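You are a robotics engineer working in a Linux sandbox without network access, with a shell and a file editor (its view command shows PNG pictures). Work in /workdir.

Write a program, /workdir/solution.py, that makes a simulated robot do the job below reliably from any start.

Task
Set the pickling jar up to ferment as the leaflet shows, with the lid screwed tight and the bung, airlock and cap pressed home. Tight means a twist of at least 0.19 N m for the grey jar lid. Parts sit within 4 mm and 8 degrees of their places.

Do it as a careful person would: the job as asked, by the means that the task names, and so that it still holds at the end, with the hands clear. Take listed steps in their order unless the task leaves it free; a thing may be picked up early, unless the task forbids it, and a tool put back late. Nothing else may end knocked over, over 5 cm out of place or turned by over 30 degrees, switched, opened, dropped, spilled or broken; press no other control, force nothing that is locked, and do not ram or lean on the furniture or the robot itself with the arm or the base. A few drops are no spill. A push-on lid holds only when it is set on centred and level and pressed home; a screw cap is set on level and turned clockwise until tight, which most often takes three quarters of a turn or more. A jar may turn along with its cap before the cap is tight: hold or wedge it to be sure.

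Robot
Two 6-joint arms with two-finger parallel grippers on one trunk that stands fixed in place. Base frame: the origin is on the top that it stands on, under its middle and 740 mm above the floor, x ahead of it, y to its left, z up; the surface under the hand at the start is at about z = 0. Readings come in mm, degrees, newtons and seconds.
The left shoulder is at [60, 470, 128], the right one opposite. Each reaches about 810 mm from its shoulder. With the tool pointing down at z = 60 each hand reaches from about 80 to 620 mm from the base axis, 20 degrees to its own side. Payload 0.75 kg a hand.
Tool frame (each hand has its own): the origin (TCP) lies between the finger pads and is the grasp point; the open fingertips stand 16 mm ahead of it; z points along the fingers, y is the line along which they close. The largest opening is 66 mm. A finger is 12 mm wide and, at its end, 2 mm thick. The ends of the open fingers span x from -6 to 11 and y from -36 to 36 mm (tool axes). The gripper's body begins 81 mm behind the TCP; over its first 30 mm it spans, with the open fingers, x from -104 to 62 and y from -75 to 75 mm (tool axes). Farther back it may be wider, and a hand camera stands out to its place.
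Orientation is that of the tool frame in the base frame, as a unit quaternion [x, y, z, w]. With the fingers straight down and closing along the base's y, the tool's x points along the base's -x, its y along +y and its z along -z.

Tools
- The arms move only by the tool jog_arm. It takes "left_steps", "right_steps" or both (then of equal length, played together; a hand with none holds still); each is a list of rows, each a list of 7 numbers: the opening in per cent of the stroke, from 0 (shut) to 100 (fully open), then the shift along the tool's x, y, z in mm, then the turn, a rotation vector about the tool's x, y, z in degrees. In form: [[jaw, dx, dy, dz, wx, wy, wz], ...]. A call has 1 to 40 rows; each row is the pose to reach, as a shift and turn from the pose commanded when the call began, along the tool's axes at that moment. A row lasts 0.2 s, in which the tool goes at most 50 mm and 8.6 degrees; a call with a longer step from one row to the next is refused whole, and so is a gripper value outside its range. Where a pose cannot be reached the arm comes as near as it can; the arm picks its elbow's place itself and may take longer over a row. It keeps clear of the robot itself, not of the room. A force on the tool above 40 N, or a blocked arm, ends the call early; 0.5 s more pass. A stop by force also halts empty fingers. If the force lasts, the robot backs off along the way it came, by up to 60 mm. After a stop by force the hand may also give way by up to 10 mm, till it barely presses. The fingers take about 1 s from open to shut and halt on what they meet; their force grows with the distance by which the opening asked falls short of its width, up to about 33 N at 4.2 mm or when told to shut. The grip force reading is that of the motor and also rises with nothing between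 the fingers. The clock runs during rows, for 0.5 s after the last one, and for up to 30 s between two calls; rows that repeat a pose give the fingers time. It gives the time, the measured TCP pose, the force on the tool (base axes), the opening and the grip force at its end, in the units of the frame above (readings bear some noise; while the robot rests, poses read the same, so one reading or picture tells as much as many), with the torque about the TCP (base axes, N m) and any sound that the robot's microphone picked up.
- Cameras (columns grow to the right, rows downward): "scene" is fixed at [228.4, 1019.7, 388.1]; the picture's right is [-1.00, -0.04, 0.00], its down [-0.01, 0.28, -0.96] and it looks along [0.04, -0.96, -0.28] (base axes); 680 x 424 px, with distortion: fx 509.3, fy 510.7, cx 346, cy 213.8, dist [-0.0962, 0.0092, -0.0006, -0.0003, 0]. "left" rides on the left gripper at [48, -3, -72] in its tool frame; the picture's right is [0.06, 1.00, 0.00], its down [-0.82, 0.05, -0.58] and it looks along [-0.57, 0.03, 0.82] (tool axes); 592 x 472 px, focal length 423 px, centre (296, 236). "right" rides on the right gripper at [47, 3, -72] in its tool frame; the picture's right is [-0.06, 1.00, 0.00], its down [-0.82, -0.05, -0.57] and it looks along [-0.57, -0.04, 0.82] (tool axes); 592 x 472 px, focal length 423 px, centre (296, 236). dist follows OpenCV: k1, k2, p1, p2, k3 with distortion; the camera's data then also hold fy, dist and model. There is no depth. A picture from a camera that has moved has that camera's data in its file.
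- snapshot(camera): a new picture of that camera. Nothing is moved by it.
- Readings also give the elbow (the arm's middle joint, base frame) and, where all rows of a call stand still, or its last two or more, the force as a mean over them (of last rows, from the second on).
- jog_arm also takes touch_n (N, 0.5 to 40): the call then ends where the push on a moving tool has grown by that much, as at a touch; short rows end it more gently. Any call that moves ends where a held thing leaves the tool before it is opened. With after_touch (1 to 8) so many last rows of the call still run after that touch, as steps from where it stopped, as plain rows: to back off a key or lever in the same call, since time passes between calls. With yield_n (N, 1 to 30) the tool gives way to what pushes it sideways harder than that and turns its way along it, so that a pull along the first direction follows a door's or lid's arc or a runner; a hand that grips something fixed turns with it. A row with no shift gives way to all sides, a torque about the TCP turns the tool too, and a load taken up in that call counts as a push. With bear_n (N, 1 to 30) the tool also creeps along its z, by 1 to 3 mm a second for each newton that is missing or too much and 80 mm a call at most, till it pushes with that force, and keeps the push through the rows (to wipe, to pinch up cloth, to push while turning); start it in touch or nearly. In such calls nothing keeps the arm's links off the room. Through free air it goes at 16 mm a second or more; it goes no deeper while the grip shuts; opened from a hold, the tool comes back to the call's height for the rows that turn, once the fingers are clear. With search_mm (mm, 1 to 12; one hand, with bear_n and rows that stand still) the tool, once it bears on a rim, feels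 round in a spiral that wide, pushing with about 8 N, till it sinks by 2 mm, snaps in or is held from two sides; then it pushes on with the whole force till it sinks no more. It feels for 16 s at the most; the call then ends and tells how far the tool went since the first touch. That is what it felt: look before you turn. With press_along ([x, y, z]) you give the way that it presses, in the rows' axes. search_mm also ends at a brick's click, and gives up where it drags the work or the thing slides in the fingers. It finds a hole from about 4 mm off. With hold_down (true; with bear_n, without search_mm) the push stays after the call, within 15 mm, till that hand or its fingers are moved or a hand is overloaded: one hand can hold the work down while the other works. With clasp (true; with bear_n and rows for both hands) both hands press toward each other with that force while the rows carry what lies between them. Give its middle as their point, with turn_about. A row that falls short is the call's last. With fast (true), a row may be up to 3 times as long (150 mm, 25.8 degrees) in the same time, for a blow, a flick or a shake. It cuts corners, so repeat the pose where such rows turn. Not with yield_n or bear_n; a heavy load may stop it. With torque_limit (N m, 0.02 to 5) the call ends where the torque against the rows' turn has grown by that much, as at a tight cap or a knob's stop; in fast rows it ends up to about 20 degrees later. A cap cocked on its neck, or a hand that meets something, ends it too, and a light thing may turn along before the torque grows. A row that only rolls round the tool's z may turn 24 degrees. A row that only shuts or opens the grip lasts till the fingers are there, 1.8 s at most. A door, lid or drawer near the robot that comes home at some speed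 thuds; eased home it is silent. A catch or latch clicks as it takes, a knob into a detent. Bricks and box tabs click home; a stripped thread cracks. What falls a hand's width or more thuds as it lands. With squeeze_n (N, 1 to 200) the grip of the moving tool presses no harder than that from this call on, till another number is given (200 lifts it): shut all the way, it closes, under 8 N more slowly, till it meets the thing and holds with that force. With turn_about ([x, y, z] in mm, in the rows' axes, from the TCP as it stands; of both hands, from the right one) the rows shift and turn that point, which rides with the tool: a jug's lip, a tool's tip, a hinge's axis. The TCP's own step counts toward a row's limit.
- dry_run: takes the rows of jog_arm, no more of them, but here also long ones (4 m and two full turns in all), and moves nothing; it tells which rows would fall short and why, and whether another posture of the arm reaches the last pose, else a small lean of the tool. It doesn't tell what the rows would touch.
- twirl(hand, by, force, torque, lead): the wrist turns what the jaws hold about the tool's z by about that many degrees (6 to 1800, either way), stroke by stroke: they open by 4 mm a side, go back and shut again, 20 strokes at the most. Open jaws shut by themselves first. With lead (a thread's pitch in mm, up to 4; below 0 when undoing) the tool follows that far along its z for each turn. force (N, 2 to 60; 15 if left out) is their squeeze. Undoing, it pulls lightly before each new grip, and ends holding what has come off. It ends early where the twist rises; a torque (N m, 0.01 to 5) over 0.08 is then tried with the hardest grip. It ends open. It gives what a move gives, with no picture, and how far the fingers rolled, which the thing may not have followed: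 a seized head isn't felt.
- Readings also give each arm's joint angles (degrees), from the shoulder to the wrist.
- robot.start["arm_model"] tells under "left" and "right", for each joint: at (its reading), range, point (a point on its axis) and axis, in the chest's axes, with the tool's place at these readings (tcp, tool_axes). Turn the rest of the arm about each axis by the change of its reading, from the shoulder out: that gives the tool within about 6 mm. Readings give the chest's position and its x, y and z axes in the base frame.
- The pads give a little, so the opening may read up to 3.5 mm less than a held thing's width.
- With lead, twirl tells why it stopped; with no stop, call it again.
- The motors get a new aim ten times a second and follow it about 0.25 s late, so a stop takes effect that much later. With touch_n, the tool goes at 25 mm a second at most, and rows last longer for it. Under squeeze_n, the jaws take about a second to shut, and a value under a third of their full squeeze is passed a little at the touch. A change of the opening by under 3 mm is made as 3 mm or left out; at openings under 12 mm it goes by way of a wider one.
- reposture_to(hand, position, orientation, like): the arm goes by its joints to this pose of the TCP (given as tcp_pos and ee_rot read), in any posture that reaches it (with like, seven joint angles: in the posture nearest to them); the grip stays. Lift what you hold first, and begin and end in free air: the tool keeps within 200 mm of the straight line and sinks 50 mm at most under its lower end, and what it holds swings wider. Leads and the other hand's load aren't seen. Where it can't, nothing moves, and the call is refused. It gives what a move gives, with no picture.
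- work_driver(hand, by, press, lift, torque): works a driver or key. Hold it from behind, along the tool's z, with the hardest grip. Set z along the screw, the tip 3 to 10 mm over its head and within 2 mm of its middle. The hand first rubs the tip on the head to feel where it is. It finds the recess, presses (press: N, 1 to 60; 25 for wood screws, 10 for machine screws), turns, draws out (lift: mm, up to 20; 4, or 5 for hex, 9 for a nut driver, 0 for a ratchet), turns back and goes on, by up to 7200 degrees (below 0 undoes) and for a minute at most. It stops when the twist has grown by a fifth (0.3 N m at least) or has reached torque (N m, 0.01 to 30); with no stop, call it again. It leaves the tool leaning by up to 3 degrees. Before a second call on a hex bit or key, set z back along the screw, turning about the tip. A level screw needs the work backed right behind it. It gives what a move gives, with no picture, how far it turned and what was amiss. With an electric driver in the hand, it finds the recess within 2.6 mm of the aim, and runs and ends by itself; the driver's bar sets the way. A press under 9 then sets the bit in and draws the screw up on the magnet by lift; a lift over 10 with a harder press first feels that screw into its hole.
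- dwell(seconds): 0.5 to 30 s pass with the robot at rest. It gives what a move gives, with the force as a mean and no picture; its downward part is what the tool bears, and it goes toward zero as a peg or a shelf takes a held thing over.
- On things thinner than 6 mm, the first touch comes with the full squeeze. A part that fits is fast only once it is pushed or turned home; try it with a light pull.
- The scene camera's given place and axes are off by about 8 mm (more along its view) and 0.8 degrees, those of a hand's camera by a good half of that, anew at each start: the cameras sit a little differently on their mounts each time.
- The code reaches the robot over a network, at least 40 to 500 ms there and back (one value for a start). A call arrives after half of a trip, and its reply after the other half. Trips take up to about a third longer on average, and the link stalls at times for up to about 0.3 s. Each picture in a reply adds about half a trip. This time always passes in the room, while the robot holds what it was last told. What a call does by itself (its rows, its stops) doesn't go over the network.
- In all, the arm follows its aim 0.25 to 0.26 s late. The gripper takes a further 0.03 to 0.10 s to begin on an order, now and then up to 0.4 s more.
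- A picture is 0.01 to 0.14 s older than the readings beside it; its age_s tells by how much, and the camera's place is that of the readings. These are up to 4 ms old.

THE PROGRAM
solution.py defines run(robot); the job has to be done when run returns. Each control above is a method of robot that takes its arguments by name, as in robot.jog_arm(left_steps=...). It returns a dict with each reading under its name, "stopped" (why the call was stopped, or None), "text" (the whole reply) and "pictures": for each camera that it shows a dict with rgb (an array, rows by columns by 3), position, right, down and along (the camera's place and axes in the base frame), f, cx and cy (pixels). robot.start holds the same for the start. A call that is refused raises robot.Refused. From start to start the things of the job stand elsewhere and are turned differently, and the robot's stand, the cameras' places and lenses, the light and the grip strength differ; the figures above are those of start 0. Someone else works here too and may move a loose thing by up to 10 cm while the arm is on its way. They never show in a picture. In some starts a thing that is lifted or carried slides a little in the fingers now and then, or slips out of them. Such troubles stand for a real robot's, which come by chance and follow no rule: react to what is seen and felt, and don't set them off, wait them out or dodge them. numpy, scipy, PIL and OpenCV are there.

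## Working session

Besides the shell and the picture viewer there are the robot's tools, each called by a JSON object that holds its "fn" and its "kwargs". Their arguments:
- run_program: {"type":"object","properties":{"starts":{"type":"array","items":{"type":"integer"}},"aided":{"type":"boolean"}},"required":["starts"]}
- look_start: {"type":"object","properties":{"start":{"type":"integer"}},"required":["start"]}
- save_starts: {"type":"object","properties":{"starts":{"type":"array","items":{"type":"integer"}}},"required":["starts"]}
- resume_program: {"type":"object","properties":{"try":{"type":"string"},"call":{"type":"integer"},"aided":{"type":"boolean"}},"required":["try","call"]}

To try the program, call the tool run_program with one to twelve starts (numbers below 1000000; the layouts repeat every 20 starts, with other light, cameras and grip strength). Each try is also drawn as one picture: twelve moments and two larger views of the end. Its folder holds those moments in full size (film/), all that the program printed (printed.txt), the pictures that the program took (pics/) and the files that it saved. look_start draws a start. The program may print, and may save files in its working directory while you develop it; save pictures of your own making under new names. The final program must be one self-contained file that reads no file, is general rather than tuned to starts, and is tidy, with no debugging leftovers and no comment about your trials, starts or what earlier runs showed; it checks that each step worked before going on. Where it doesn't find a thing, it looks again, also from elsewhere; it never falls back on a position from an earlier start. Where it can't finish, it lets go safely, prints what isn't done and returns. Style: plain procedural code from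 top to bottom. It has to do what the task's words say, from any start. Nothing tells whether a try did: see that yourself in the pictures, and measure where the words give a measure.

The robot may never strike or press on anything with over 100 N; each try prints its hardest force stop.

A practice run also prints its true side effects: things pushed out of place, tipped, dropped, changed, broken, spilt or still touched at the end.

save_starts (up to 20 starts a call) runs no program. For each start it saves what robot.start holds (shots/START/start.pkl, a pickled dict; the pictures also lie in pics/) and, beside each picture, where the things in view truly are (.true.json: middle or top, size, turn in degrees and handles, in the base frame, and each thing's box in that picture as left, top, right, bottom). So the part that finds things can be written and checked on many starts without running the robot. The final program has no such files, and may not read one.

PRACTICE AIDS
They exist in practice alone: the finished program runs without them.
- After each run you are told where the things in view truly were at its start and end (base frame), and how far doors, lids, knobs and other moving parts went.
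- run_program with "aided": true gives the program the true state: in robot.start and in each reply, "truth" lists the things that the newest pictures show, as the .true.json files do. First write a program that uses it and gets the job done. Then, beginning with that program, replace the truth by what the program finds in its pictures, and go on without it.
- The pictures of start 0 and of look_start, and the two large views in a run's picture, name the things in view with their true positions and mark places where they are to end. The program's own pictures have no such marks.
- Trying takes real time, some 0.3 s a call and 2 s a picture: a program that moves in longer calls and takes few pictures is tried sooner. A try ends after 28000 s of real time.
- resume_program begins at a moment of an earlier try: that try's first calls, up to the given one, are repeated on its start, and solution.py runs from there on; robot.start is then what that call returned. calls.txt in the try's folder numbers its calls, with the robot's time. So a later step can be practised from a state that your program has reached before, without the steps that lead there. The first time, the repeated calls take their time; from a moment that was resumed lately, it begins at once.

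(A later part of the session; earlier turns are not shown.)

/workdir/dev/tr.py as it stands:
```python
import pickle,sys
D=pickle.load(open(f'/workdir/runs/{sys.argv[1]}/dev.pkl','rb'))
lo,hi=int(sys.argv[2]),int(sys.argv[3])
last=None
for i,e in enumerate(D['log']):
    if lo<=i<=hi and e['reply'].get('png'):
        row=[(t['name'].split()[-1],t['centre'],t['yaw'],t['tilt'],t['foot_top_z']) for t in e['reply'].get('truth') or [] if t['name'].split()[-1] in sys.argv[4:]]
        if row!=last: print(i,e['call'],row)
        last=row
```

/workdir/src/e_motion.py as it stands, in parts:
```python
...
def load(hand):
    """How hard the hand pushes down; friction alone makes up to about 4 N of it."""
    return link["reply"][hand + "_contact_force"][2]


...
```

```bash
cd /workdir && grep -h "gripped bung" runs/01[35]*/notes.txt runs/00[89]*/notes.txt | awk '{print $5}' | tr '\n' ' '; echo; grep -n "squeeze" tmp/src_v1/*.py tmp/src_v2/*.py | head; cat > dev/op.py <<'E'
import pickle,sys
D=pickle.load(open(f'/workdir/runs/{sys.argv[1]}/dev.pkl','rb'))
h=sys.argv[2];lo,hi=int(sys.argv[3]),int(sys.argv[4])
for i,e in enumerate(D['log']):
    r=e['reply']
    if lo<=i<=hi and 'clock' in r:
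        a=e['args'];rows=a.get(h+'_steps')
        print(i,e['call'],r['clock'],'n',rows and len(rows),'jaw',rows and round(rows[-1][0]*.66,1),{k:v for k,v in a.items() if 'steps' not in k and k not in('position','like','orientation')},'open',r[h+'_opening'],'grip',r[h+'_gripper_force'],'tcp',r[h+'_tcp_pos'],'F',r[h+'_contact_force'],r.get('heard') or '',r.get('stopped') or '')
E
python3 dev/op.py 015_start62 right 190 197; python3 dev/op.py 015_start63 left 195 200; python3 dev/tr.py 015_start62 185 260 bung
```

```text
23.5 25.2 25.2 25.5 24.4 25.5 24.0 24.9 22.0 23.1 24.4 25.3 0.0 0.0 0.0 0.0 0.0 0.0 22.6 22.2 22.9 22.6 22.6 22.9 24.9 25.4 23.5 23.8 28.3 24.2 19.0 17.9 18.0 
tmp/src_v2/h_handling.py:46:    set_jaw(hand, 0, squeeze_n=14 if kind == "bung" else 200)
tmp/src_v2/i_job.py:119:    set_jaw(hand, width, squeeze_n=200)
tmp/src_v2/i_job.py:159:        set_jaw(hand, 0, squeeze_n=200)
190 jog_arm 308.4 n 5 jaw 59.7 {} open 60.1 grip 0.1 tcp [361.4, -170.8, 32.9] F [1.0, -0.1, 2.9]  
191 jog_arm 309.2 n 1 jaw 59.7 {} open 60.1 grip 0.2 tcp [360.8, -167.7, 32.5] F [-2.9, -3.1, 1.1]  
192 jog_arm 310.1 n 1 jaw 59.7 {} open 60.1 grip 0.1 tcp [360.5, -167.8, 33.2] F [0.6, 1.1, -4.1]  
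193 jog_arm 310.9 n 1 jaw 59.7 {} open 60.1 grip 0.0 tcp [362.1, -169.2, 34.3] F [1.1, 0.7, -2.6]  
194 jog_arm 313.6 n 2 jaw 0.0 {'squeeze_n': 14} open 24.0 grip 10.9 tcp [362.6, -169.3, 35.1] F [0.6, 1.4, 0.1]  
195 jog_arm 315.2 n 5 jaw 0.0 {} open 22.2 grip 11.8 tcp [363.2, -169.4, 79.6] F [-0.2, -1.9, -3.5]  
196 jog_arm 316.5 n 2 jaw 34.2 {} open 34.1 grip 0.1 tcp [363.4, -168.8, 81.5] F [0.1, 0.8, -3.4]  
197 jog_arm 319.2 n 10 jaw 66.0 {} open 66.0 grip 0.1 tcp [265.8, -251.8, 281.8] F [0.4, -0.7, -3.1]  
196 jog_arm 314.9 n 5 jaw 59.7 {} open 59.9 grip 0.1 tcp [285.7, 70.5, 40.2] F [1.3, -1.9, 2.2]  
197 jog_arm 315.8 n 1 jaw 59.7 {} open 59.9 grip 0.0 tcp [284.2, 71.4, 34.6] F [0.1, -0.9, 1.9]  
198 jog_arm 318.9 n 2 jaw 0.0 {'squeeze_n': 14} open 22.6 grip 11.0 tcp [283.6, 72.0, 32.8] F [-0.3, 0.9, 5.2]  
199 jog_arm 320.3 n 2 jaw 34.6 {} open 34.4 grip 0.1 tcp [283.5, 72.1, 32.7] F [-0.3, 1.8, 1.5]  
200 jog_arm 325.7 n 23 jaw 66.0 {} open 65.9 grip 0.2 tcp [207.8, 171.5, 288.5] F [1.0, -0.8, -2.5]  
187 snapshot [('bung', [363.0, -166.0, 12.0], 74.0, 0, [0.0, 24.0])]
198 snapshot [('bung', [320.0, -146.0, 12.0], 72.0, 180, [0.0, 24.0])]
212 snapshot [('bung', [338.0, -138.0, 14.0], 113.0, 90, [-6.0, 33.0])]
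228 snapshot [('bung', [338.0, -138.0, 14.0], 114.0, 90, [-6.0, 33.0])]
244 snapshot [('bung', [300.0, -133.0, 12.0], 23.0, 180, [0.0, 24.0])]
258 snapshot [('bung', [299.0, -130.0, 12.0], 24.0, 180, [0.0, 24.0])]
```

```bash
cd /workdir && awk '/plan lid/{f=1} f' runs/015_start66/notes.txt | cut -c1-220 | head -90
```

```text
[141 284] plan lid right 37 30.0 -45.0 30.0 3.98 None
[143 287]    look r jar:1.00/1.0[ 0.2 -0.8  0.4] first :0.73/0.9[-2.5 -8.9  5.1] second:0.93/0.8[ 1.4 -1.  -1.6]
[145 293]    look r jar:1.00/1.0[-0.8  0.3  0.7] first :0.86/0.9[ 0.2  1.8 -0.3] second:0.83/0.7[ 1.4  0.5 -0.7]
[147 296]    look r lid:0.84/0.7[-0.1  1.4  1.3]
[149 298]    look r lid:0.73/0.7[-0.1  0.7  0.8]
[151 302] gripped lid 42.7 [ 6.4 -0.1 17. ] [-0.5  0.  -0.9]
[154 310]    look r  part 0.86 [ 6.9 -0.9 16.7] [-28.3   0.3] mine [ -1.6  -4.  178.1] true [ -3.  -3. 179.] tilt 1
[156 312]    look r  part 0.82 [ 6.9 -0.9 16.7] [-28.3   0.3] mine [ -1.3  -0.7 160.2] true [ -3.   0. 162.] tilt 1
[157 312]    look l jar:0.93/1.0[ 12.6 -21.7 -10.3]
[161 317]    after trim base [ 0.1  0.3 15.7] tilt [-0.1  0.1] F [12.3, 7.9, 1.5] Mz 0.04 open 42.7
[162 319]     lower 122 miss [0.2 0.6 1.3] F 1.8 None
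[163 321]     lower 118 miss [ 1.  -0.8  1.8] F 2.1 None
[164 322]     lower 115.5 miss [0.6 0.1 1.8] F 2.6 None
[165 324]     lower 113.5 miss [ 0.3 -0.1  2.8] F 3.9 None
[165 324]    down base [ 0.6 -0.2  0.3] tilt [-0.4  0.1] F [-1.6, -0.5, 3.9] Mz 0.03 open 42.7
[167 328] screw right 35.0 76.0 -8.0
[169 331]    look r lid:0.88/0.5[ 0.4  0.2 -0.8]
[169 331]    seated lid 0.73 0.8798664 [ 0.2  0.5 -0.6]
[171 333]    look r lid:0.86/0.6[ 0.7  1.  -1.1]
[174 338]     turn 8 twist 0.04 at [-0.1  1.4 13. ] [17.3, 11.2, 11.9] 
[175 340]     turn 16 twist 0.07 at [ 1.  -5.9 12.2] [18.3, 9.6, 12.7] 
[176 341]     turn 24 twist 0.09 at [  3.6 -16.   12.6] [16.9, 11.7, 12.6] 
[177 342]     turn 32 twist 0.05 at [  1.9 -20.7  13.8] [16.6, 10.2, 13.7] 
[178 343]     turn 40 twist 0.03 at [ -0.3 -24.3  15.4] [17.5, 10.5, 11.8] 
[179 344]     turn 48 twist 0.09 at [ -2.  -26.8  16.3] [12.3, 7.9, 12.2] 
[180 346]     turn 56 twist 0.07 at [ -4.  -27.5  16.8] [5.2, 1.3, 14.4] 
[181 347]     turn 64 twist 0.09 at [ -7.4 -27.   17.3] [3.5, -2.0, 11.6] 
[182 348]     turn 72 twist 0.08 at [-10.2 -28.1  18. ] [2.5, -2.5, 12.3] 
[183 349]     turn 80 twist 0.1 at [-15.  -27.6  18.6] [3.1, -5.1, 12.5] 
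[184 350]     turn 84.0 twist 0.15 at [-19.7 -26.3  19.1] [2.9, -5.7, 14.5] 
[189 360]    look r lid:0.22/0.6[-0.   0.1 -0.6]
[191 362]    look r lid:0.13/0.6[ 0.4  0.3 -0. ]
[191 362] TROUBLE the lid is not between the fingers
[194 367]    look r jar:1.00/1.0[  2.6 -18.4   1.5] lid:0.22/1.0[ 4.   2.6 -4.7]
[194 367] found jar [ 592.7 -122.6   43. ] [0. 0. 1.]
[196 371]    look r jar:1.00/1.0[-2.1 -1.5  1.9] lid:0.84/1.0[-1.5 -1.8 -0.5]
[198 376]    look r jar:1.00/1.0[-0.4 -0.9  1.3] lid:0.91/1.0[-0.1 -2.2 -0.3]
[200 382]    look r lid:0.85/1.0[ 0.1 -1.5 -0.5]
[200 382]    seated lid 0.72 0.84852237 [ 0.2  0.7 -0.5]
[200 382] screw right 30.0 72.0 -8.0
[202 384]    look r lid:0.94/0.7[ 1.1  0.7 -0.2]
[202 384]    seated lid 0.62 0.93615365 [ 0.7  0.4 -0.2]
[204 387]    look r lid:0.86/0.6[ 0.7  0.7 -0. ]
[209 394]     turn 92.0 twist 0.08 at [ 0.4  1.3 12.3] [19.1, 11.2, 11.1] 
[210 395]     turn 100.0 twist 0.05 at [ 0.4 -3.4 12.6] [10.2, 4.2, 9.2] 
[211 396]     turn 108.0 twist 0.07 at [  1.2 -12.1  13.9] [17.1, 7.9, 12.3] 
[212 397]     turn 116.0 twist 0.12 at [  3.  -20.9  14.3] [16.8, 9.7, 12.0] 
[213 399]     turn 124.0 twist 0.07 at [  1.4 -24.8  15. ] [17.3, 8.7, 14.0] 
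[214 400]     turn 132.0 twist 0.04 at [ -1.9 -27.7  16.4] [6.9, 2.9, 15.1] 
[215 401]     turn 140.0 twist 0.12 at [ -3.1 -27.2  16.7] [1.6, -0.4, 10.4] 
[216 402]     turn 148.0 twist 0.1 at [ -5.6 -27.5  16.8] [2.2, -3.6, 13.3] 
[217 404]     turn 156.0 twist 0.1 at [ -8.3 -29.   17.3] [2.2, -3.2, 12.7] 
[218 405]     turn 164.0 twist 0.14 at [-12.6 -28.   18. ] [1.4, -4.7, 13.4] 
[223 414]    look r lid:0.19/0.6[0.2 0.1 0.1]
[225 416]    look r lid:0.18/0.6[ 0.3  0.1 -0.1]
[225 416] TROUBLE the lid is not between the fingers
[228 421]    look r jar:1.00/1.0[  8.3 -22.6   1. ] lid:0.25/1.0[ 2.5  0.2 -2.1]
[228 421] found jar [ 600.8 -145.1   43. ] [0. 0. 1.]
[230 425]    look r jar:1.00/1.0[-2.4 -1.3  1.7] lid:0.82/1.0[-1.8 -1.2  0.1]
[232 430]    look r jar:1.00/1.0[-0.3 -0.6  0.6] lid:0.92/1.0[-0.3 -1.4  0.2]
[234 434]    look r lid:0.81/1.0[ 0.4 -1.2 -0.1]
[234 434]    seated lid 0.77 0.80867994 [ 0.1  0.  -0.1]
[234 434] screw right 30.0 76.0 -12.0
[236 437]    look r lid:0.91/0.6[0.4 0.1 0.4]
[236 437]    seated lid 0.62 0.9074436 [ 0.1 -0.2  0.4]
[238 440]    look r lid:0.85/0.7[0.4 0.5 0.7]
[244 448]     turn 172.0 twist 0.06 at [0.  1.3 8.6] [16.4, 9.7, 12.0] 
[245 449]     turn 180.0 twist 0.03 at [-0.6 -4.7  9.3] [17.6, 9.4, 13.3] 
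[246 450]     turn 188.0 twist 0.1 at [ -0.7 -12.3  10.7] [17.5, 10.1, 11.3] 
[247 451]     turn 196.0 twist 0.05 at [ -2.4 -15.   11.8] [15.8, 8.6, 13.1] 
[248 453]     turn 204.0 twist 0.04 at [ -5.4 -18.7  12.3] [15.8, 8.3, 11.1] 
[249 454]     turn 212.0 twist 0.07 at [ -7.9 -21.6  13.6] [15.2, 7.0, 9.5] 
[250 455]     turn 220.0 twist 0.06 at [-10.6 -22.7  14.2] [8.5, 1.5, 11.0] 
[251 456]     turn 228.0 twist 0.11 at [-11.9 -23.3  14.7] [4.0, -0.5, 10.6] 
[252 458]     turn 236.0 twist 0.11 at [-14.  -24.5  15.2] [3.0, -1.9, 11.7] 
[253 459]     turn 244.0 twist 0.08 at [-17.5 -24.1  15.7] [2.2, -3.5, 12.3] 
[254 460]     turn 252.0 twist 0.11 at [-23.  -21.8  16. ] [1.9, -5.7, 12.3] 
[259 469]    look r lid:0.18/0.7[ 0.3 -0.  -0.2]
[261 471]    look r lid:0.20/0.7[ 0.1  0.1 -0.3]
[261 471] TROUBLE the lid is not between the fingers
[264 477]    look r jar:1.00/1.0[  4.6 -19.2   1.2] lid:0.23/1.0[ 4.4  3.1 -4.7]
[264 477] found jar [ 605.2 -164.    43. ] [0. 0. 1.]
[266 480]    look r jar:1.00/1.0[-2.3 -2.4  2. ] lid:0.81/1.0[-2.  -2.7  1.8]
[268 486]    look r jar:1.00/1.0[-0.8 -1.4  1.5] lid:0.89/1.0[-0.2 -2.   0.8]
[270 490]    look r lid:0.87/1.0[-0.  -1.9  0.5]
[270 490]    seated lid 0.69 0.8681607 [-0.3 -0.5  0.6]
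[270 490] screw right 30.0 76.0 -20.0
[272 493]    look r lid:0.91/0.6[-0.1 -0.8  0.7]
[272 493]    seated lid 0.61 0.9064722 [-0.1 -0.6  0.6]
[274 496]    look r lid:0.83/0.6[0.3 0.1 0.7]
```

```bash
cd /workdir && sed -n '/^def turn_lid/,/^def screw_down/p' tmp/src_v2/i_job.py; grep "turn " runs/014_start46/notes.txt | cut -c1-150 | head -40; grep -n "set_jaw" tmp/src_v1/*.py
```

```text
tmp/src_v1/e_motion.py:183:def set_jaw(hand, width, **options):
tmp/src_v1/h_job.py:37:    set_jaw(hand, 0)
tmp/src_v1/h_job.py:53:    set_jaw(hand, opening(hand) + 9)
tmp/src_v1/h_job.py:155:        set_jaw(hand, 58)
tmp/src_v1/h_job.py:157:        set_jaw(hand, 0)grep: runs/014_start46/notes.txt: No such file or directory
```

```bash
cd /workdir && for s in 60 61 67 74 70; do echo == $s; grep -E "screw|turn " runs/015_start$s/notes.txt | awk '{printf "%s ", $0; print ""}' | cut -c1-130 | awk 'NR<=3 || NR%4==0' | head -14;  grep -E "turn " runs/015_start$s/notes.txt | tail -4 | cut -c1-130; done
```

```text
== 60
[129 204] screw right 0.0 240.0 -96.0 
[136 216]     turn 16 twist 0.07 at [ 0.  -0.2 10.2] [1.5, 4.3, 8.8]  
[137 217]     turn 32 twist 0.08 at [-0.1 -0.2 10.1] [2.0, 5.2, 13.7]  
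[138 218]     turn 48 twist 0.04 at [-0.2 -0.2  9.8] [0.2, -0.3, 7.0]  
[142 224]     turn 112 twist 0.05 at [-0.2 -0.   9. ] [1.6, 2.8, 7.2]  
[146 229]     turn 176 twist 0.06 at [-0.2  0.2  8.5] [1.9, 5.5, 7.4]  
[150 234]     turn 240 twist 0.08 at [-0.1 -0.1  7.7] [1.9, 8.2, 15.1]  
[154 239]     turn 304 twist 0.05 at [-0.3 -0.4  7.3] [2.9, 6.7, 12.3]  
[166 262]     turn 368 twist 0.04 at [ 0.1  0.1 10.1] [2.1, 5.7, 9.1]  
[170 267]     turn 432 twist 0.05 at [-0.2 -0.2  9.2] [2.6, 6.9, 9.9]  
[174 273]     turn 496 twist 0.04 at [-0.3 -0.1  8.5] [3.3, 3.9, 10.8]  
[178 277]     turn 536 twist 0.33 at [-1.  -0.6  7.6] [2.6, 7.1, 15.8]  
[178 277]     turn 536 twist 0.33 at [-1.  -0.6  7.6] [2.6, 7.1, 15.8] 
[179 278]     turn 540 twist 0.38 at [-1.  -0.5  7.5] [3.6, 8.2, 20.4] 
[180 279]     turn 544 twist 0.38 at [-1.  -0.5  7.3] [1.8, 4.1, 14.8] 
[181 280]     turn 548 twist 0.5 at [-1.  -0.5  7.2] [1.7, 1.9, 14.0] 
== 61
[176 356] screw left 0.0 100.0 -236.0 
[186 380]     turn 16 twist 0.08 at [ 0.1 -1.2  9.8] [-0.7, 0.9, 1.6]  
[187 381]     turn 32 twist 0.06 at [-0.3 -1.1  9.6] [-1.2, 0.0, 5.5]  
[188 383]     turn 48 twist 0.08 at [-0.5 -1.   9.5] [-2.2, 1.6, 4.8]  
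[192 390]     turn 112 twist 0.04 at [-1.1  0.5  8.4] [3.1, -8.7, 14.7]  
[196 396]     turn 176 twist 0.06 at [-0.4  1.7  8. ] [1.5, -1.6, 5.7]  
[200 403]     turn 240 twist 0.08 at [0.8 1.9 7.1] [1.8, -5.3, 6.5]  
[204 409]     turn 304 twist 0.08 at [1.6 0.3 6.4] [-0.3, 2.4, 2.0]  
[220 440]     turn 368 twist 0.08 at [0.1 0.4 8.6] [0.4, -1.1, 5.3]  
[224 447]     turn 432 twist 0.09 at [-0.3  0.6  7.9] [4.2, -9.4, 14.8]  
[228 454]     turn 496 twist 0.06 at [-0.   0.9  7.1] [2.2, -6.4, 6.9]  
[232 460]     turn 536 twist 0.28 at [0.2 1.8 6.6] [1.6, -3.9, 11.3]  
[236 465]     turn 552 twist 0.41 at [0.5 2.2 5.5] [3.2, -9.9, 18.0]  
[234 462]     turn 544 twist 0.34 at [0.4 2.  6.2] [0.9, -5.5, 14.2] 
[235 464]     turn 548 twist 0.34 at [0.4 2.2 5.7] [1.9, -9.2, 19.2] 
[236 465]     turn 552 twist 0.41 at [0.5 2.2 5.5] [3.2, -9.9, 18.0] 
[237 466]     turn 556 twist 0.56 at [0.6 2.4 5.2] [2.7, -8.9, 18.4] 
== 67
[117 194] screw right 0.0 232.0 -104.0 
[124 203]     turn 16 twist 0.04 at [ 0.4  0.1 13.3] [2.5, 4.6, 6.7]  
[125 205]     turn 32 twist 0.07 at [ 0.5 -0.  13.1] [0.5, 0.7, 5.6]  
[126 206]     turn 48 twist 0.04 at [ 0.5 -0.2 12.9] [2.0, 7.1, 11.4]  
[130 212]     turn 112 twist 0.06 at [ 0.3 -0.8 12.2] [2.2, 6.9, 13.0]  
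[134 218]     turn 176 twist 0.06 at [-0.3 -0.9 11.4] [1.6, 5.6, 9.4]  
[138 224]     turn 240 twist 0.1 at [-0.8 -0.5 10.7] [0.9, 2.6, 1.8]  
[142 229]     turn 304 twist 0.04 at [-0.7  0.4  9.9] [2.5, 6.0, 7.1]  
[154 254]     turn 368 twist 0.05 at [ 0.1 -0.5 10.1] [2.1, 3.9, 8.2]  
[158 259]     turn 432 twist 0.04 at [ 0.2 -0.7  9.4] [-0.9, -1.4, 2.3]  
[162 265]     turn 496 twist 0.09 at [ 0.2 -0.9  8.5] [2.0, 4.2, 7.5]  
[166 270]     turn 536 twist 0.33 at [-0.1 -0.8  7.9] [5.0, 9.1, 17.9]  
[170 274]     turn 552 twist 0.36 at [-1.6 -1.4  6.1] [2.1, 7.1, 15.1]  
[168 272]     turn 544 twist 0.37 at [-0.9 -1.   7.2] [1.9, 2.9, 10.2] 
[169 273]     turn 548 twist 0.4 at [-1.7 -1.3  7.1] [5.1, 11.1, 19.4] 
[170 274]     turn 552 twist 0.36 at [-1.6 -1.4  6.1] [2.1, 7.1, 15.1] 
[171 275]     turn 556 twist 0.48 at [-1.8 -1.4  6. ] [4.4, 8.0, 15.1] 
== 74
[231 363] screw left 0.0 116.0 -220.0 
[240 379]     turn 16 twist 0.03 at [ 0.6 -0.  14. ] [-0.5, -2.0, 4.5]  
[241 380]     turn 32 twist 0.08 at [ 0.1  0.3 13.5] [3.0, -3.8, 7.0]  
[242 382]     turn 48 twist 0.03 at [-0.4  0.3 13.6] [3.7, -3.0, 9.1]  
[246 388]     turn 112 twist 0.08 at [-0.8  0.6 12.9] [3.0, -5.4, 7.3]  
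[250 394]     turn 176 twist 0.06 at [-0.6  1.1 12. ] [2.6, -5.0, 8.3]  
[254 400]     turn 240 twist 0.08 at [-0.4  1.3 11.2] [3.1, -4.9, 6.4]  
[258 405]     turn 304 twist 0.06 at [-0.2  1.2 10.4] [4.6, -6.7, 9.8]  
[271 431]     turn 368 twist 0.05 at [ 0.1  0.6 10.6] [3.2, -3.1, 6.0]  
[275 436]     turn 432 twist 0.06 at [-0.2  0.8 10. ] [3.3, -4.6, 6.6]  
[279 442]     turn 496 twist 0.09 at [-0.1  0.5  8.8] [4.2, -6.3, 11.8]  
[283 448]     turn 548 twist 0.31 at [-0.5  0.4  8. ] [4.7, -6.1, 15.8]  
[283 448]     turn 548 twist 0.31 at [-0.5  0.4  8. ] [4.7, -6.1, 15.8] 
[284 449]     turn 552 twist 0.41 at [-0.5  0.4  7.9] [4.6, -6.2, 17.9] 
[285 450]     turn 556 twist 0.4 at [-0.5  0.5  7.9] [5.1, -8.4, 19.9] 
[286 451]     turn 560 twist 0.55 at [-0.3  1.   7.9] [3.0, -4.3, 13.5] 
== 70
[146 304] screw right 0.0 248.0 -88.0 
[152 315]     turn 16 twist 0.11 at [ 0.1 -0.2 11.2] [2.9, 3.6, 12.3]  
[153 317]     turn 32 twist 0.09 at [ 0.1 -0.2 10.9] [0.9, 2.6, 16.9]  
[154 318]     turn 48 twist 0.1 at [ 0.2 -0.3 10.7] [0.8, 3.1, 13.0]  
[158 325]     turn 112 twist 0.08 at [ 0.4 -0.6 10.2] [0.2, 4.7, 9.6]  
[162 332]     turn 176 twist 0.06 at [ 0.2 -0.6  9.5] [2.1, 1.6, 6.7]  
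[166 339]     turn 240 twist 0.08 at [-0.  -0.3  8.4] [1.6, 3.9, 9.3]  
[170 345]     turn 304 twist 0.05 at [ 0.  -0.5  7.7] [0.6, 3.2, 9.5]  
[186 378]     turn 368 twist 0.09 at [-0.8 -1.3 11.4] [0.9, 6.1, 16.5]  
[190 384]     turn 432 twist 0.08 at [-1.1 -0.4 10.5] [0.6, 6.0, 5.2]  
[194 391]     turn 496 twist 0.07 at [-0.2  0.4  9.9] [-0.5, 4.4, 5.3]  
[198 397]     turn 536 twist 0.39 at [ 0.5 -0.2  9.2] [0.5, 6.0, 17.6]  
[198 397]     turn 536 twist 0.39 at [ 0.5 -0.2  9.2] [0.5, 6.0, 17.6] 
[199 398]     turn 540 twist 0.19 at [ 0.5 -0.3  9.1] [0.9, 5.1, 14.6] 
[200 400]     turn 544 twist 0.4 at [ 0.1 -0.7  8.7] [0.6, 4.2, 14.4] 
[201 401]     turn 548 twist 0.43 at [-0.5 -0.9  8.1] [1.3, 7.7, 18.7] 
```

```bash
cd /workdir && ls runs/014_start46; head -c 3000 runs/014_start46/printed.txt; grep -n "def screw" -A45 tmp/src_v2/i_job.py | head -80
```

```text
calls.txt
exp.png
film
film.png
pics
printed.txt
solution.py
[ 510.3 -246.6  221. ] [ 0.4599  0.7509 -0.474 ] 0.026
[24.3, 28.8, 0.0, 62.3, 18.9, 69.2, -37.1] [549.2, -182.5, 178.5] [-1.2, -0.3, -2.0]
[ 510.3 -246.8  221.4] [ 0.4611  0.751  -0.4727] 0.02
[24.3, 28.8, 0.0, 62.2, 18.9, 69.2, -37.0] [549.5, -182.6, 179.3] [-0.5, -0.1, -4.0]
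[ 510.8 -246.8  222.3] [ 0.462   0.7514 -0.4711] 0.028
[24.3, 28.7, 0.0, 62.1, 18.9, 69.2, -37.0] [549.7, -182.4, 180.1] [0.6, 0.1, -2.8]
[ 510.9 -246.8  223.1] [ 0.463   0.7519 -0.4694] 0.036
[24.3, 28.7, 0.0, 62.1, 18.9, 69.2, -37.0] [550.1, -182.6, 180.9] [1.3, 0.2, -2.1]
138:def screw_down():
139-    """Turn the lid clockwise, stroke by stroke and pushing down, until it is tight."""
140-    (height,), depth, width = GRIP["lid"]
141-    hand, tilt, first, last = plan_strokes()
142-    note('screw', hand, tilt, first, last)  #DEV
143-    centre = np.array([0, 0, depth])
144-
145-    def posture(yaw, above):
146-        return joints_for(hand, *grip_pose(things["lid"], height + above, depth, yaw, tilt))
147-
148-    make_room(hand)
149-    travel(hand, posture(first, 45))
150-    check_seated("lid", hand)
151-    travel(hand, posture(first, 45))
152-    turned = strained = twist = 0
153-    while twist < TIGHT and strained < 40:
154-        if turned > 1100:
155-            lift(hand, 55)
156-            raise Trouble("the lid does not get tight")
157-        slide(hand, posture(first, -turned / 360 * THREAD_PITCH), 0.4)
158-        trim(hand, posture(first, -turned / 360 * THREAD_PITCH), centre, (0.7, 1.5, 0.7))
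159-        set_jaw(hand, 0, squeeze_n=200)
160-        yaw = first
161-        while yaw > last and twist < TIGHT and strained < 40 and abs(opening(hand) - width) < 5:
162-            step = min(16 if twist < 0.13 else 5, yaw - last)
163-            sunk = tool_pose(hand, joints(hand))[0][2] - tool_pose(hand, posture(yaw, 0))[0][2]
164-            turns = np.linspace(0, step, 3)
165-            bear(hand, posture(yaw - turns, sunk - turns / 360 * THREAD_PITCH), centre, 10 + 25 * max(twist, 0))
166-            twist = STIFFNESS[5] * (aim[hand] - joints(hand))[5]
167-            yaw, turned, strained = yaw - step, turned + step, strained + step if twist > 0.75 * TIGHT else 0
168-            note('    turn', turned, 'twist', twist, 'sunk', sunk, link['reply'][hand + '_contact_force'], sounds[-1])  #DEV
169-        relax(hand)
170-        set_jaw(hand, FULL_OPENING)
171-        if twist < TIGHT and strained < 40:
172-            follow({hand: posture(np.linspace(yaw, first, 30), 5 - turned / 360 * THREAD_PITCH)})
173-    lift(hand, 70)
174-    things["lid"] = on_jar("lid", STEPS["lid"][3])
175-    check_seated("lid", hand)
176-
177-
178-def move_part(name, unsure):
179-    """Take a part to the jar, or to a spot from where it can be taken there."""
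180-    _, entry, release, _ = STEPS[name]
181-    plan = plan_move(name, on_jar(name, release), entry - release + 25)
182-    note('plan', name, *(v if k != 'spot' or v is None else (v['at'], v['axis']) for k, v in plan.items()))  #DEV
183-    hand, spot = plan["hand"], plan["spot"]
```

```bash
cd /workdir && awk '/screw/{f=1} f' runs/013_start46/notes.txt | cut -c1-200 | head -50
```

```text
[196 309] screw right 35.0 80.0 -8.0
[198 313]    look r lid:0.34/0.5[ 0.2  0.7 -0.3]
[200 315]    look r lid:0.29/0.9[-0.  -0.1 -0.3]
[202 318]    look r lid:0.79/1.0[ 0.2 -0.4 -1.4]
[207 329]     turn 16 twist -0.01 sunk 0.04 [17.3, 11.0, 16.0] 
[208 330]     turn 32 twist 0.11 sunk -0.79 [18.2, 8.9, 16.1] 
[209 332]     turn 48 twist 0.22 sunk -1.09 [14.6, 5.1, 15.3] 
[210 333]     turn 53 twist 0.24 sunk -1.14 [4.2, -1.9, 16.6] 
[211 334]     turn 58 twist 0.22 sunk -0.82 [4.5, -2.8, 17.6] 
[212 335]     turn 63 twist 0.32 sunk -1.21 [4.7, -3.3, 18.4] 
[213 336]     turn 68 twist 0.33 sunk -1.41 [7.3, -3.0, 20.8] 
[214 337]     turn 73 twist 0.31 sunk -1.37 [4.3, -6.0, 21.0] 
[215 338]     turn 78 twist 0.3 sunk -1.13 [4.5, -5.4, 20.8] 
[216 339]     turn 83 twist 0.3 sunk -1.52 [1.7, -5.9, 21.0] 
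[217 340]     turn 88 twist 0.22 sunk -1.72 [2.1, -7.2, 20.3] 
[227 353]     turn 93 twist -0.09 sunk 0.19 [9.7, 13.0, 23.2] 
[228 355]     turn 109 twist 0.01 sunk -1.73 [0.8, 5.4, 17.1] 
[229 356]     turn 125 twist 0.1 sunk -2.46 [-0.4, 3.2, 17.3] 
[230 357]     turn 141 twist 0.2 sunk -3.1 [-6.2, -1.1, 18.8] 
[231 358]     turn 146 twist 0.23 sunk -3.37 [0.9, 1.6, 12.4] 
[232 359]     turn 151 twist 0.21 sunk -3.52 [1.0, 0.6, 14.9] 
[233 360]     turn 156 twist 0.2 sunk -3.99 [1.1, -0.1, 14.4] 
[234 361]     turn 161 twist 0.29 sunk -4.18 [1.2, -0.9, 14.8] 
[235 362]     turn 166 twist 0.19 sunk -4.43 [1.7, -3.3, 15.6] 
[236 363]     turn 171 twist 0.17 sunk -4.53 [-0.7, -4.1, 14.3] 
[237 364]     turn 176 twist 0.19 sunk -4.94 [-2.8, -7.3, 14.3] 
[247 378]     turn 181 twist -0.1 sunk -2.3 [14.3, 15.3, 21.9] 
[248 379]     turn 197 twist 0.09 sunk -3.34 [9.6, 9.8, 14.4] 
[249 381]     turn 213 twist 0.15 sunk -4.28 [10.4, 9.1, 16.3] 
[250 382]     turn 218 twist 0.16 sunk -4.85 [10.3, 8.6, 17.0] 
[251 383]     turn 223 twist 0.19 sunk -4.9 [7.1, 5.9, 22.8] 
[252 384]     turn 228 twist 0.25 sunk -5.01 [6.7, 4.5, 13.7] 
[253 385]     turn 233 twist 0.19 sunk -5.15 [2.7, 0.8, 12.9] 
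[254 386]     turn 238 twist 0.21 sunk -4.91 [1.3, -0.5, 13.7] 
[255 387]     turn 243 twist 0.19 sunk -5.39 [2.5, -1.2, 14.0] 
[256 388]     turn 248 twist 0.22 sunk -5.83 [3.5, -0.1, 13.9] 
[257 389]     turn 253 twist 0.34 sunk -6.16 [2.5, -3.1, 14.5] 
[258 390]     turn 258 twist 0.34 sunk -6.25 [2.4, -5.5, 19.0] 
[259 391]     turn 263 twist 0.36 sunk -5.54 [1.5, -5.5, 17.9] 
[260 392]     turn 264.0 twist 0.38 sunk -5.57 [3.0, -2.8, 19.6] 
[264 396]    look r lid:0.30/0.8[-0.2  0.   0.5]
[266 400]    look r lid:0.33/0.9[-0.4 -0.9  0.4]
[268 404]    look r lid:0.28/1.0[-1.  -0.   1.1]
[268 404] TROUBLE the lid does not sit in its place
[270 407]    look r jar:1.00/1.0[-10.4   8.1   3.7]
[272 410]    look r jar:0.87/1.0[-9.5  8.9  0.4]
[275 417]    look l jar:1.00/1.0[-10.   10.9   4.2]
[277 422]    look l 
[279 425]    look l 
[281 428]    look l jar:1.00/1.0[-10.1  10.3   3.3]
```

```bash
cd /workdir && awk '/plan airlock/{f=1} f' runs/015_start61/notes.txt | cut -c1-200 | head -120
```

```text
[303 583] plan airlock right 52 -80.0 -180.0 165.0 3.37 None
[306 593]    look r collar:0.78/0.6[0.4 0.2 1.5] bung:1.00/1.0[-0.1 -0.3  1.5]
[308 598]    look r collar:0.69/0.6[0.5 0.5 0.2] bung:0.97/1.0[0.2 0.  0.1]
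[310 602]    look r jar:1.00/1.0[-0.2  2.4  0.1] airloc:0.82/1.0[-0.3  0.6 -0.7]
[312 605]    look r jar:1.00/1.0[-0.2  1.7  0.4] airloc:0.88/1.0[-0.3  0.2 -0.6]
[315 610] gripped airlock 34.9 [-14.4   0.7   9.7] [ 1.   0.  -0.2]
[318 619]    look r lid:0.87/0.4[-0.3  0.3 -0.6] collar:0.63/0.4[-1.8  1.   2.4] bung:0.97/0.8[-1.2  0.6  0.8] part 0.84 [-15.2  -0.1  10.4] [56.7 -0.2] mine [ -0.9  -0.4 233.9] true [ -2.  -1. 235.] 
[320 621]    look r lid:0.96/0.3[ 0.1 -0.2 -0.7] collar:0.65/0.4[-0.8  0.1  0.4] bung:0.92/0.6[-0.8  0.1  0.6] part 0.89 [-15.2  -0.1  10.7] [56.7 -0.3] mine [  0.4   0.3 213. ] true [ -1.   0. 215.] 
[320 621]    after trim base [-0.5  0.1 20. ] tilt [ 0.6 -0. ] F [-0.5, 0.6, 2.0] Mz -0.23 open 34.9
[321 624]     lower 168 miss [-0.9  0.7 -0.5] F 2.5 None
[322 626]     lower 158 miss [-0.5  0.8 -2.6] F 1.7 None
[323 628]     lower 155.5 miss [-0.3  0.1 -0.9] F -3.3 None
[324 629]     lower 153.5 miss [-0.2 -0.1  0.7] F 3.7 None
[324 629]    down base [-0.1  0.1 -1.8] tilt [-0.1 -0.1] F [-0.4, -8.8, 3.7] Mz 0.17 open 34.9
[326 634] press left -75.0 10.0
[329 644]    look l airloc:0.98/0.9[-0.5  0.2 -1.6]
[329 644]    seated airlock 0.76 0.97781473 [ 0.2 -0.6 -1.4]
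[336 655]     lower 0 miss [ 1.1 -0.3  0.4] F 5.0 None
[337 657]     lower -2 miss [ 1.1 -0.4  0.9] F 4.7 None
[338 658]     lower -4 miss [0.7 0.7 2. ] F 7.1 None
[339 659]     bear -1.98 [-1.1, 1.0, 13.1] None 
[340 661]     bear -2.39 [1.5, -6.7, 25.8] None 
[341 662]     bear -2.9 [1.4, -4.0, 34.6] None 
[342 662]    >> jog_arm None stopped in row 2 (left hand): the force on the tool passed its limit at 47 N (the readings are from after the 
[343 664]     bear -2.9 [1.5, -3.6, 3.3] stopped in row 2 (left hand): the force on the tool passed its limit at 47 N (the readings are from after the stop); the commanded pose is now the measured one
[346 671] TROUBLE the airlock has not snapped in
[348 673]    look l jar:1.00/1.0[ 0.1 -0.7  4.8] bung:1.00/0.3[-1.   0.2  2.7] airloc:0.91/0.9[ 0.9 -2.2 -0.7]
[351 683]    look r jar:1.00/1.0[-0.3  0.6  2.2] bung:0.74/0.4[-1.2 -0.1 -0. ] airloc:0.82/1.0[ 0.6 -0.2 -2.1]
[354 692]    look l jar:1.00/1.0[-1.   0.   0.6] bung:0.97/0.5[-1.1  0.4 -0.6] airloc:0.84/0.9[-1.  -0.3 -1. ]
[356 696]    look l 
[358 700]    look l jar:1.00/1.0[-1.2 -0.6 -0.3] airloc:0.89/0.9[-1.  -0.7 -1.8]
[358 700] found jar [252.9   0.1  43. ] [0. 0. 1.]
[360 705]    look l jar:1.00/1.0[0.9 1.4 1.9] bung:0.95/0.6[-1.7  2.1  1.2] airloc:1.00/0.4[0.2 1.7 0.3]
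[362 711]    look l jar:1.00/1.0[ 0.4 -0.5  1.1] bung:0.88/0.7[1.2 1.9 0.6] airloc:1.00/0.4[ 0.6  0.8 -0.8]
[364 716]    look l bung:0.90/0.2[-0.7  1.5  1.3] airloc:0.90/1.0[ 0.5  0.9 -1.9]
[364 716]    seated airlock 0.76 0.89861214 [ 1.2 -0.6 -1.9]
[364 716] press right 75.0 15.0
[367 727]    look r airloc:0.98/0.7[ 1.3 -0.2 -1.8]
[367 727]    seated airlock 0.84 0.9756426 [ 0.5  0.3 -1.1]
[374 737]     lower 0 miss [ 0.7 -1.5  2.3] F 4.0 None
[375 739]     lower -2 miss [ 0.7 -1.6  1.4] F 4.9 None
[376 740]     lower -4 miss [ 0.5 -1.9  3.4] F 6.8 None
[377 742]     lower -6 miss [ 0.6 -1.6  5.2] F 5.6 None
[379 747] TROUBLE the airlock has not snapped in
[382 756]    look l jar:1.00/1.0[-0.8  1.6  3. ] airloc:0.92/0.9[-0.6  0.  -1.4]
[385 765]    look r jar:1.00/1.0[-0.8  1.2  4.9] bung:1.00/0.3[-2.   0.5  2.1] airloc:0.82/0.9[ 0.4  0.4 -0.9]
[388 774]    look l jar:1.00/1.0[-0.6  0.2  1.1] bung:1.00/0.4[0.4 0.1 0.1] airloc:0.83/0.9[-0.5 -0.6 -0. ]
[390 778]    look l 
[392 782]    look l jar:1.00/1.0[-0.2  1.   3.9] bung:1.00/0.3[-0.4 -0.2 -0. ] airloc:0.88/0.9[-0.8 -1.1 -0.7]
[392 782] found jar [253.   -1.1  43. ] [0. 0. 1.]
[395 789]    look r jar:1.00/1.0[0.1 3.8 0. ] bung:0.94/0.5[ 1.2  2.2 -0.3] airloc:1.00/0.4[1.3 1.6 0.2]
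[397 795]    look r jar:1.00/1.0[0.7 1.3 1.7] bung:0.91/0.7[-1.4  0.6  1. ] airloc:0.92/0.4[ 3.7  1.4 -2.6]
[400 806]    look l airloc:0.88/1.0[-0.   0.2 -1.3]
[400 806]    seated airlock 0.75 0.88382393 [ 1.  -0.6 -1.7]
[400 806] press left -30.0 15.0
[402 809]    look l airloc:0.95/0.8[ 0.5 -0.7 -1.6]
[402 809]    seated airlock 0.74 0.9517773 [ 0.5 -0.5 -1.5]
[406 816]     lower 0 miss [0.  0.9 2.6] F 4.2 None
[407 818]     lower -2 miss [-1.1 -0.2  0.1] F 2.8 None
[408 819]     lower -4 miss [-1.1  0.3  2. ] F 4.3 None
[409 821]     lower -6 miss [0.3 1.2 4.4] F 6.6 None
[411 826] TROUBLE the airlock has not snapped in
[413 829]    look l jar:1.00/1.0[ 0.8 -0.3  4. ] bung:0.94/0.3[-0.   2.1  2.7] airloc:0.91/0.9[ 2.2 -1.  -1.5]
[416 838]    look r jar:1.00/1.0[-1.2  0.1  5.2] bung:1.00/0.3[-2.2 -0.4  1.8] airloc:0.86/1.0[ 1.2  0.3 -1.1]
[419 848]    look l jar:1.00/1.0[-0.4 -0.5  2.5] bung:1.00/0.4[-0.4 -0.2  0. ] airloc:0.85/0.9[ 0.4 -0.1  0.2]
[421 851]    look l 
[423 855]    look l jar:1.00/1.0[-0.2  0.1  1.3] airloc:0.90/0.9[ 0.5 -0.3 -1.5]
[423 855] found jar [253.7   0.2  43. ] [0. 0. 1.]
[425 860]    look l jar:1.00/1.0[0.4 1.8 2.2] bung:0.95/0.6[-1.8  2.2  1. ] airloc:1.00/0.4[0.3 2.  0.2]
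[427 866]    look l jar:1.00/1.0[-0.2 -1.1  0.9] bung:0.89/0.7[ 0.4  0.5 -0. ] airloc:1.00/0.4[ 0.6  0.7 -0.6]
[429 872]    look l bung:0.90/0.2[-1.5  1.1  2.3] airloc:0.89/1.0[ 0.3  0.6 -1.9]
[429 872]    seated airlock 0.77 0.8942387 [ 1.2 -0.6 -1.9]
[429 872] press right 30.0 15.0
[432 883]    look r airloc:0.94/0.7[ 1.7 -0.5 -1.8]
[432 883]    seated airlock 0.78 0.94190675 [ 0.9  0.  -1.2]
[436 890]     lower 0 miss [-0.2  0.5 -0.5] F 6.0 None
[437 893]     lower -2 miss [-0.9 -1.2  1.8] F 4.1 None
[438 895]     lower -4 miss [-0.5 -0.6  3.1] F -0.7 None
[439 895]    >> jog_arm None stopped in row 3 (right hand): the force on the tool changed by as much as was asked; the commanded pose now l
[440 897]     lower -6 miss [-1.2 -1.3  9.7] F -0.6 stopped in row 3 (right hand): the force on the tool changed by as much as was asked; the commanded pose now lies on the row's line, as far along as
[441 899]     bear 3.66 [-2.1, -9.2, -4.6] None 
[442 900]     bear -1.74 [0.5, 7.8, 12.7] None 
[443 900]    >> jog_arm snap None
[443 901]     bear -1.93 [4.0, 2.2, 23.8] None snap
[447 908]    look r airloc:0.94/0.8[ 0.3  1.  -1.8]
[447 908]    seated airlock 0.75 0.9425287 [ 0.6  0.4 -1.6]
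[447 908] placed airlock mine [ -0.1   0.8 191.8] true [([0.0, 0.0, 192.0], 0, 159.0)] jar [252.0, 3.0, 63.0] 176.0
[447 908] plan float right 30 15.0 45.0 60.0 1.12 None
[449 913]    look r jar:1.00/1.0[2.4 3.6 1.2] float:0.98/1.0[ 0.2 -0.2  1.3]
[451 915]    look r jar:0.96/1.0[ 1.7  5.  -0.1] float:0.97/1.0[-1.2 -0.1  0.3]
[453 920] gripped float 20.6 [ 2.9 -0.2 22.2] [-0.3 -0.  -1. ]
[456 926]    look r airloc:0.94/0.6[-0.1 -0.5 -1.6] part 0.95 [ 2.8  0.2 22.2] [-13.8  -0.6] mine [ -3.3   0.1 270.1] true [ -4.   1. 271.] tilt 0
[458 928]    look r airloc:0.94/0.6[-0.5  1.1 -1.2] part 0.92 [ 2.7  0.1 22.4] [-13.9  -0.5] mine [  1.2  -1.8 251.2] true [  1.  -2. 252.] tilt 1
[462 934]    after trim base [ 0.5  0.5 21.2] tilt [-0.2 -0.5] F [0.6, 1.2, 2.9] Mz 0.03 open 20.6
[463 936]     lower 225 miss [-0.5  1.  -2.6] F 4.9 None
[464 938]     lower 214 miss [-0.5  1.  -2.9] F 4.5 None
[464 938]    down base [-0.6  0.6 -2.9] tilt [0.1 0.5] F [3.2, 10.4, 4.5] Mz -0.02 open 20.6
[467 942]    look r airloc:0.98/0.7[ 0.5  0.9 -1.5] float:0.92/0.8[-0.9  1.2 -0.9]
[467 942]    seated float 0.71 0.91935486 [ 0.2  0.3 -0.8]
[467 942] placed float mine [ -1.7   0.5 208.4] true [([-2.0, 1.0, 209.0], 0, -179.0)] jar [252.0, 3.0, 63.0] 176.0
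[467 942] plan cap right 10.5 15.0 30.0 60.0 0.63 None
[469 946]    look r cap:0.99/1.0[ 0.7  0.2 -0.5]
[471 949]    look r cap:0.99/1.0[ 0.5  0.3 -0.8]
[474 954] gripped cap 42.0 [ 1.8  0.9 11.5] [-0.3 -0.  -1. ]
[477 961]    look r airloc:0.91/0.5[ 0.8  0.3 -1.1] float:0.92/0.6[ 0.7 -0.  -0.9] part 0.98 [ 1.4  0.1 12.3] [-14.8  -0.1] mine [ -1.    2.9 260. ] true [ -2.   3. 260.] tilt 0
[479 963]    look r lid:0.97/0.1[ 0.3 -0.4  0. ] collar:0.82/0.1[ 0.6  1.1 -0.7] airloc:0.97/0.2[0.4 0.1 1. ] float:0.97/0.3[-0.  -0.2  1.1] part 0.99 [ 1.4  0.1 12.3] [-14.8  -0.1] mine [ -0.1   0.5 
[480 965]    after trim base [ 0.1 -0.1 14.6] tilt [0.1 0.3] F [1.3, 4.2, 0.0] Mz 0.0 open 42.1
[481 967]     lower 225 miss [ 0.1 -0.4  3. ] F 4.7 None
[482 968]     lower 221 miss [-0.  -0.5  6.6] F 5.1 None
[483 971]     lower 218.5 miss [ 0.5  0.3 -0.3] F 10.1 None
[483 971]    down base [ 0.5  0.3 -0.8] tilt [0. 0.] F [1.2, 2.0, 10.1] Mz 0.0 open 42.1
[486 976] press right 60.0 15.0
[488 978]    look r cap:0.95/0.7[1.  0.8 0.1]
[488 978]    seated cap 0.99 0.9537516 [-0.  -0.   0.1]
[491 984]     lower 0 miss [-0.4 -0.2  1.5] F 4.6 None
[492 986]     lower -2 miss [-0.5 -1.6  2.4] F 5.4 None
[493 988]     lower -4 miss [-0.1 -0.9  4.2] F 13.1 None
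[494 988]    >> jog_arm snap None
[494 989]     bear 0.23 [0.3, -0.8, 13.4] None snap
[498 996]    look r cap:0.95/0.7[ 0.6  0.6 -0.8]
```

```bash
cd /workdir && head -30 runs/015_start74/notes.txt | cut -c1-220; echo; head -22 runs/015_start61/notes.txt | cut -c1-220; grep -h ">>" runs/015_start*/notes.txt | cut -c1-150 | grep -v snap
```

```text
[23 58] plan plate left 20 0.0 -105.0 -150.0 0.02 None
[25 62]    look l jar:1.00/1.0[-0.3  3.2  6.7]
[27 66]    look l jar:1.00/1.0[0.5 1.  9.3]
[29 70]    look l plate:0.96/0.8[ 0.4  1.2 -0.4]
[31 72]    look l plate:0.97/0.8[0.1 0.3 0.4]
[33 76] gripped plate 11.6 [ 0.5  1.  10.4] [ 0. -0. -1.]
[36 82]    look l  part 0.87 [ 1.2  0.2 14.2] [ 0.2 -0.2] mine [  2.2   0.5 165.6] true [-14. -58. 165.] tilt 0
[38 84]    look l  part 0.94 [ 1.2  0.2 14.3] [ 0.2 -0.2] mine [ -1.2  -0.5 150.1] true [-17. -58. 151.] tilt 0
[39 84]    look r jar:0.96/1.0[21.3 75.3 -6.4]
[40 85]    after trim base [-0.3 -0.2 42.8] tilt [-0.1  0.1] F [-0.2, -2.2, 2.8] Mz -0.01 open 11.6
[41 87]     lower 122 miss [ 0.1 -0.5  2.9] F 11.1 None
[41 87]    down base [ 0.3 -0.6 36.9] tilt [-0.2  0.3] F [0.8, -2.3, 11.1] Mz 0.0 open 11.6
[43 88]    look l  part 0.92 [ 1.2  0.2 14.2] [-1.2  1.2] mine [ -0.4   1.  156.9] true [-16. -57. 157.] tilt 2
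[45 90]    look l  part 0.92 [ 1.2  0.2 14.2] [-1.2  1.1] mine [  0.7   0.2 150.6] true [-15. -57. 151.] tilt 0
[46 90]    look r jar:0.96/1.0[18.6 76.  -8. ]
[48 93]    after trim base [-0.4  0.3 42.7] tilt [-0.1  0.2] F [0.3, -0.8, 2.8] Mz 0.02 open 11.6
[49 95]     lower 122 miss [ 0.4 -0.1  3.8] F 12.9 None
[49 95]    down base [ 0.5 -0.1 37.8] tilt [-0.1  0.2] F [-0.1, -0.9, 12.9] Mz 0.03 open 11.6
[51 96]    look l  part 0.92 [ 1.3  0.3 14.2] [-1.3  1. ] mine [  0.2   0.1 157. ] true [-16. -57. 157.] tilt 0
[53 98]    look l  part 0.93 [ 1.3  0.3 14.2] [-1.3  1. ] mine [  1.7   1.  150.8] true [-14. -57. 151.] tilt 0
[54 98]    look r jar:0.96/1.0[19.9 79.  -9.9]
[54 98]    after trim base [ 1.7  1.  44.9] tilt [-0.1  0.2] F [0.4, -1.5, 3.3] Mz 0.03 open 11.6
[55 100]     lower 122 miss [0.2 0.4 3.8] F 14.7 None
[55 100]    down base [ 2.4  1.5 37.8] tilt [-0.1  0.2] F [-0.4, -1.4, 14.7] Mz 0.03 open 11.6
[57 102]    look l  part 0.92 [ 1.3  0.3 14.2] [-1.5  1. ] mine [  1.3   1.3 157.4] true [-15. -56. 158.] tilt 1
[59 103]    look l  part 0.92 [ 1.3  0.3 14.2] [-1.5  0.9] mine [ -2.2  -1.1 150.6] true [-18. -59. 151.] tilt 0
[60 103]    look r jar:0.96/1.0[19.4 75.8 -8.3]
[60 103]    after trim base [-2.2 -1.1 44.6] tilt [-0.2  0. ] F [0.7, -0.2, 2.6] Mz 0.0 open 11.6
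[61 106]     lower 122 miss [ 0.1 -1.   2.9] F 15.2 None
[61 106]    down base [-2.  -2.5 36.9] tilt [-0.2  0.4] F [1.1, -4.0, 15.2] Mz 0.0 open 11.8

[23 63] plan plate left 20 0.0 -165.0 -180.0 0.1 None
[25 67]    look l jar:1.00/1.0[0.5 0.1 6.5]
[27 73]    look l 
[29 75]    look l 
[31 79]    look l plate:0.88/0.9[-1.2  1.   0.1]
[33 81]    look l plate:0.94/0.9[ 0.1  0.2 -0.4]
[36 87] gripped plate 11.6 [-0.   1.7 10.3] [ 0. -0. -1.]
[39 92]    look l  part 0.98 [-0.1  0.3 10.7] [ 0.2 -0.6] mine [  0.6  -0.7 168.8] true [-87. -34. 169.] tilt 0
[41 94]    look l  part 0.97 [-0.1  0.3 10.6] [ 0.2 -0.6] mine [ -0.1  -1.  150.2] true [-87. -34. 151.] tilt 0
[42 94]    look r 
[44 97]    look r 
[44 97] TROUBLE the jar is not in sight
[47 104]    look l  part 0.91 [-0.2  0.3 10.6] [ 1.9 -1. ]
[48 107]     lower 3 miss [-1.4 -0.5 -0.8] F 1.8 None
[49 109]     lower 0 miss [ 0.  -0.   0.1] F 7.6 None
[55 121]    look r 
[55 121] found jar [255.5   2.9  43. ] [0. 0. 1.]
[58 132]    look l jar:1.00/1.0[-1.7 -0.7  2.5]
[60 137]    look l jar:0.98/1.0[-0.2  0.2  5.4]
[62 143]    look l plate:0.39/1.0[-0.6  0.8  2.4]
[64 145]    look l plate:0.39/1.0[-0.5  0.3  2.9]
[67 156]    look r plate:0.44/1.0[0.  0.5 1.8]
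[143 296]    >> jog_arm None stopped in row 3 (left hand): the force on the tool changed by as much as was asked; the commanded pose now li
[291 563]    >> jog_arm None stopped in row 3 (right hand): the force on the tool changed by as much as was asked; the commanded pose now l
[342 662]    >> jog_arm None stopped in row 2 (left hand): the force on the tool passed its limit at 47 N (the readings are from after the 
[439 895]    >> jog_arm None stopped in row 3 (right hand): the force on the tool changed by as much as was asked; the commanded pose now l
[359 576]    >> jog_arm None stopped in row 3 (right hand): the force on the tool changed by as much as was asked; the commanded pose now l
[153 244]    >> jog_arm None stopped in row 10 (left hand): the force on the tool changed by as much as was asked; the commanded pose now l
```

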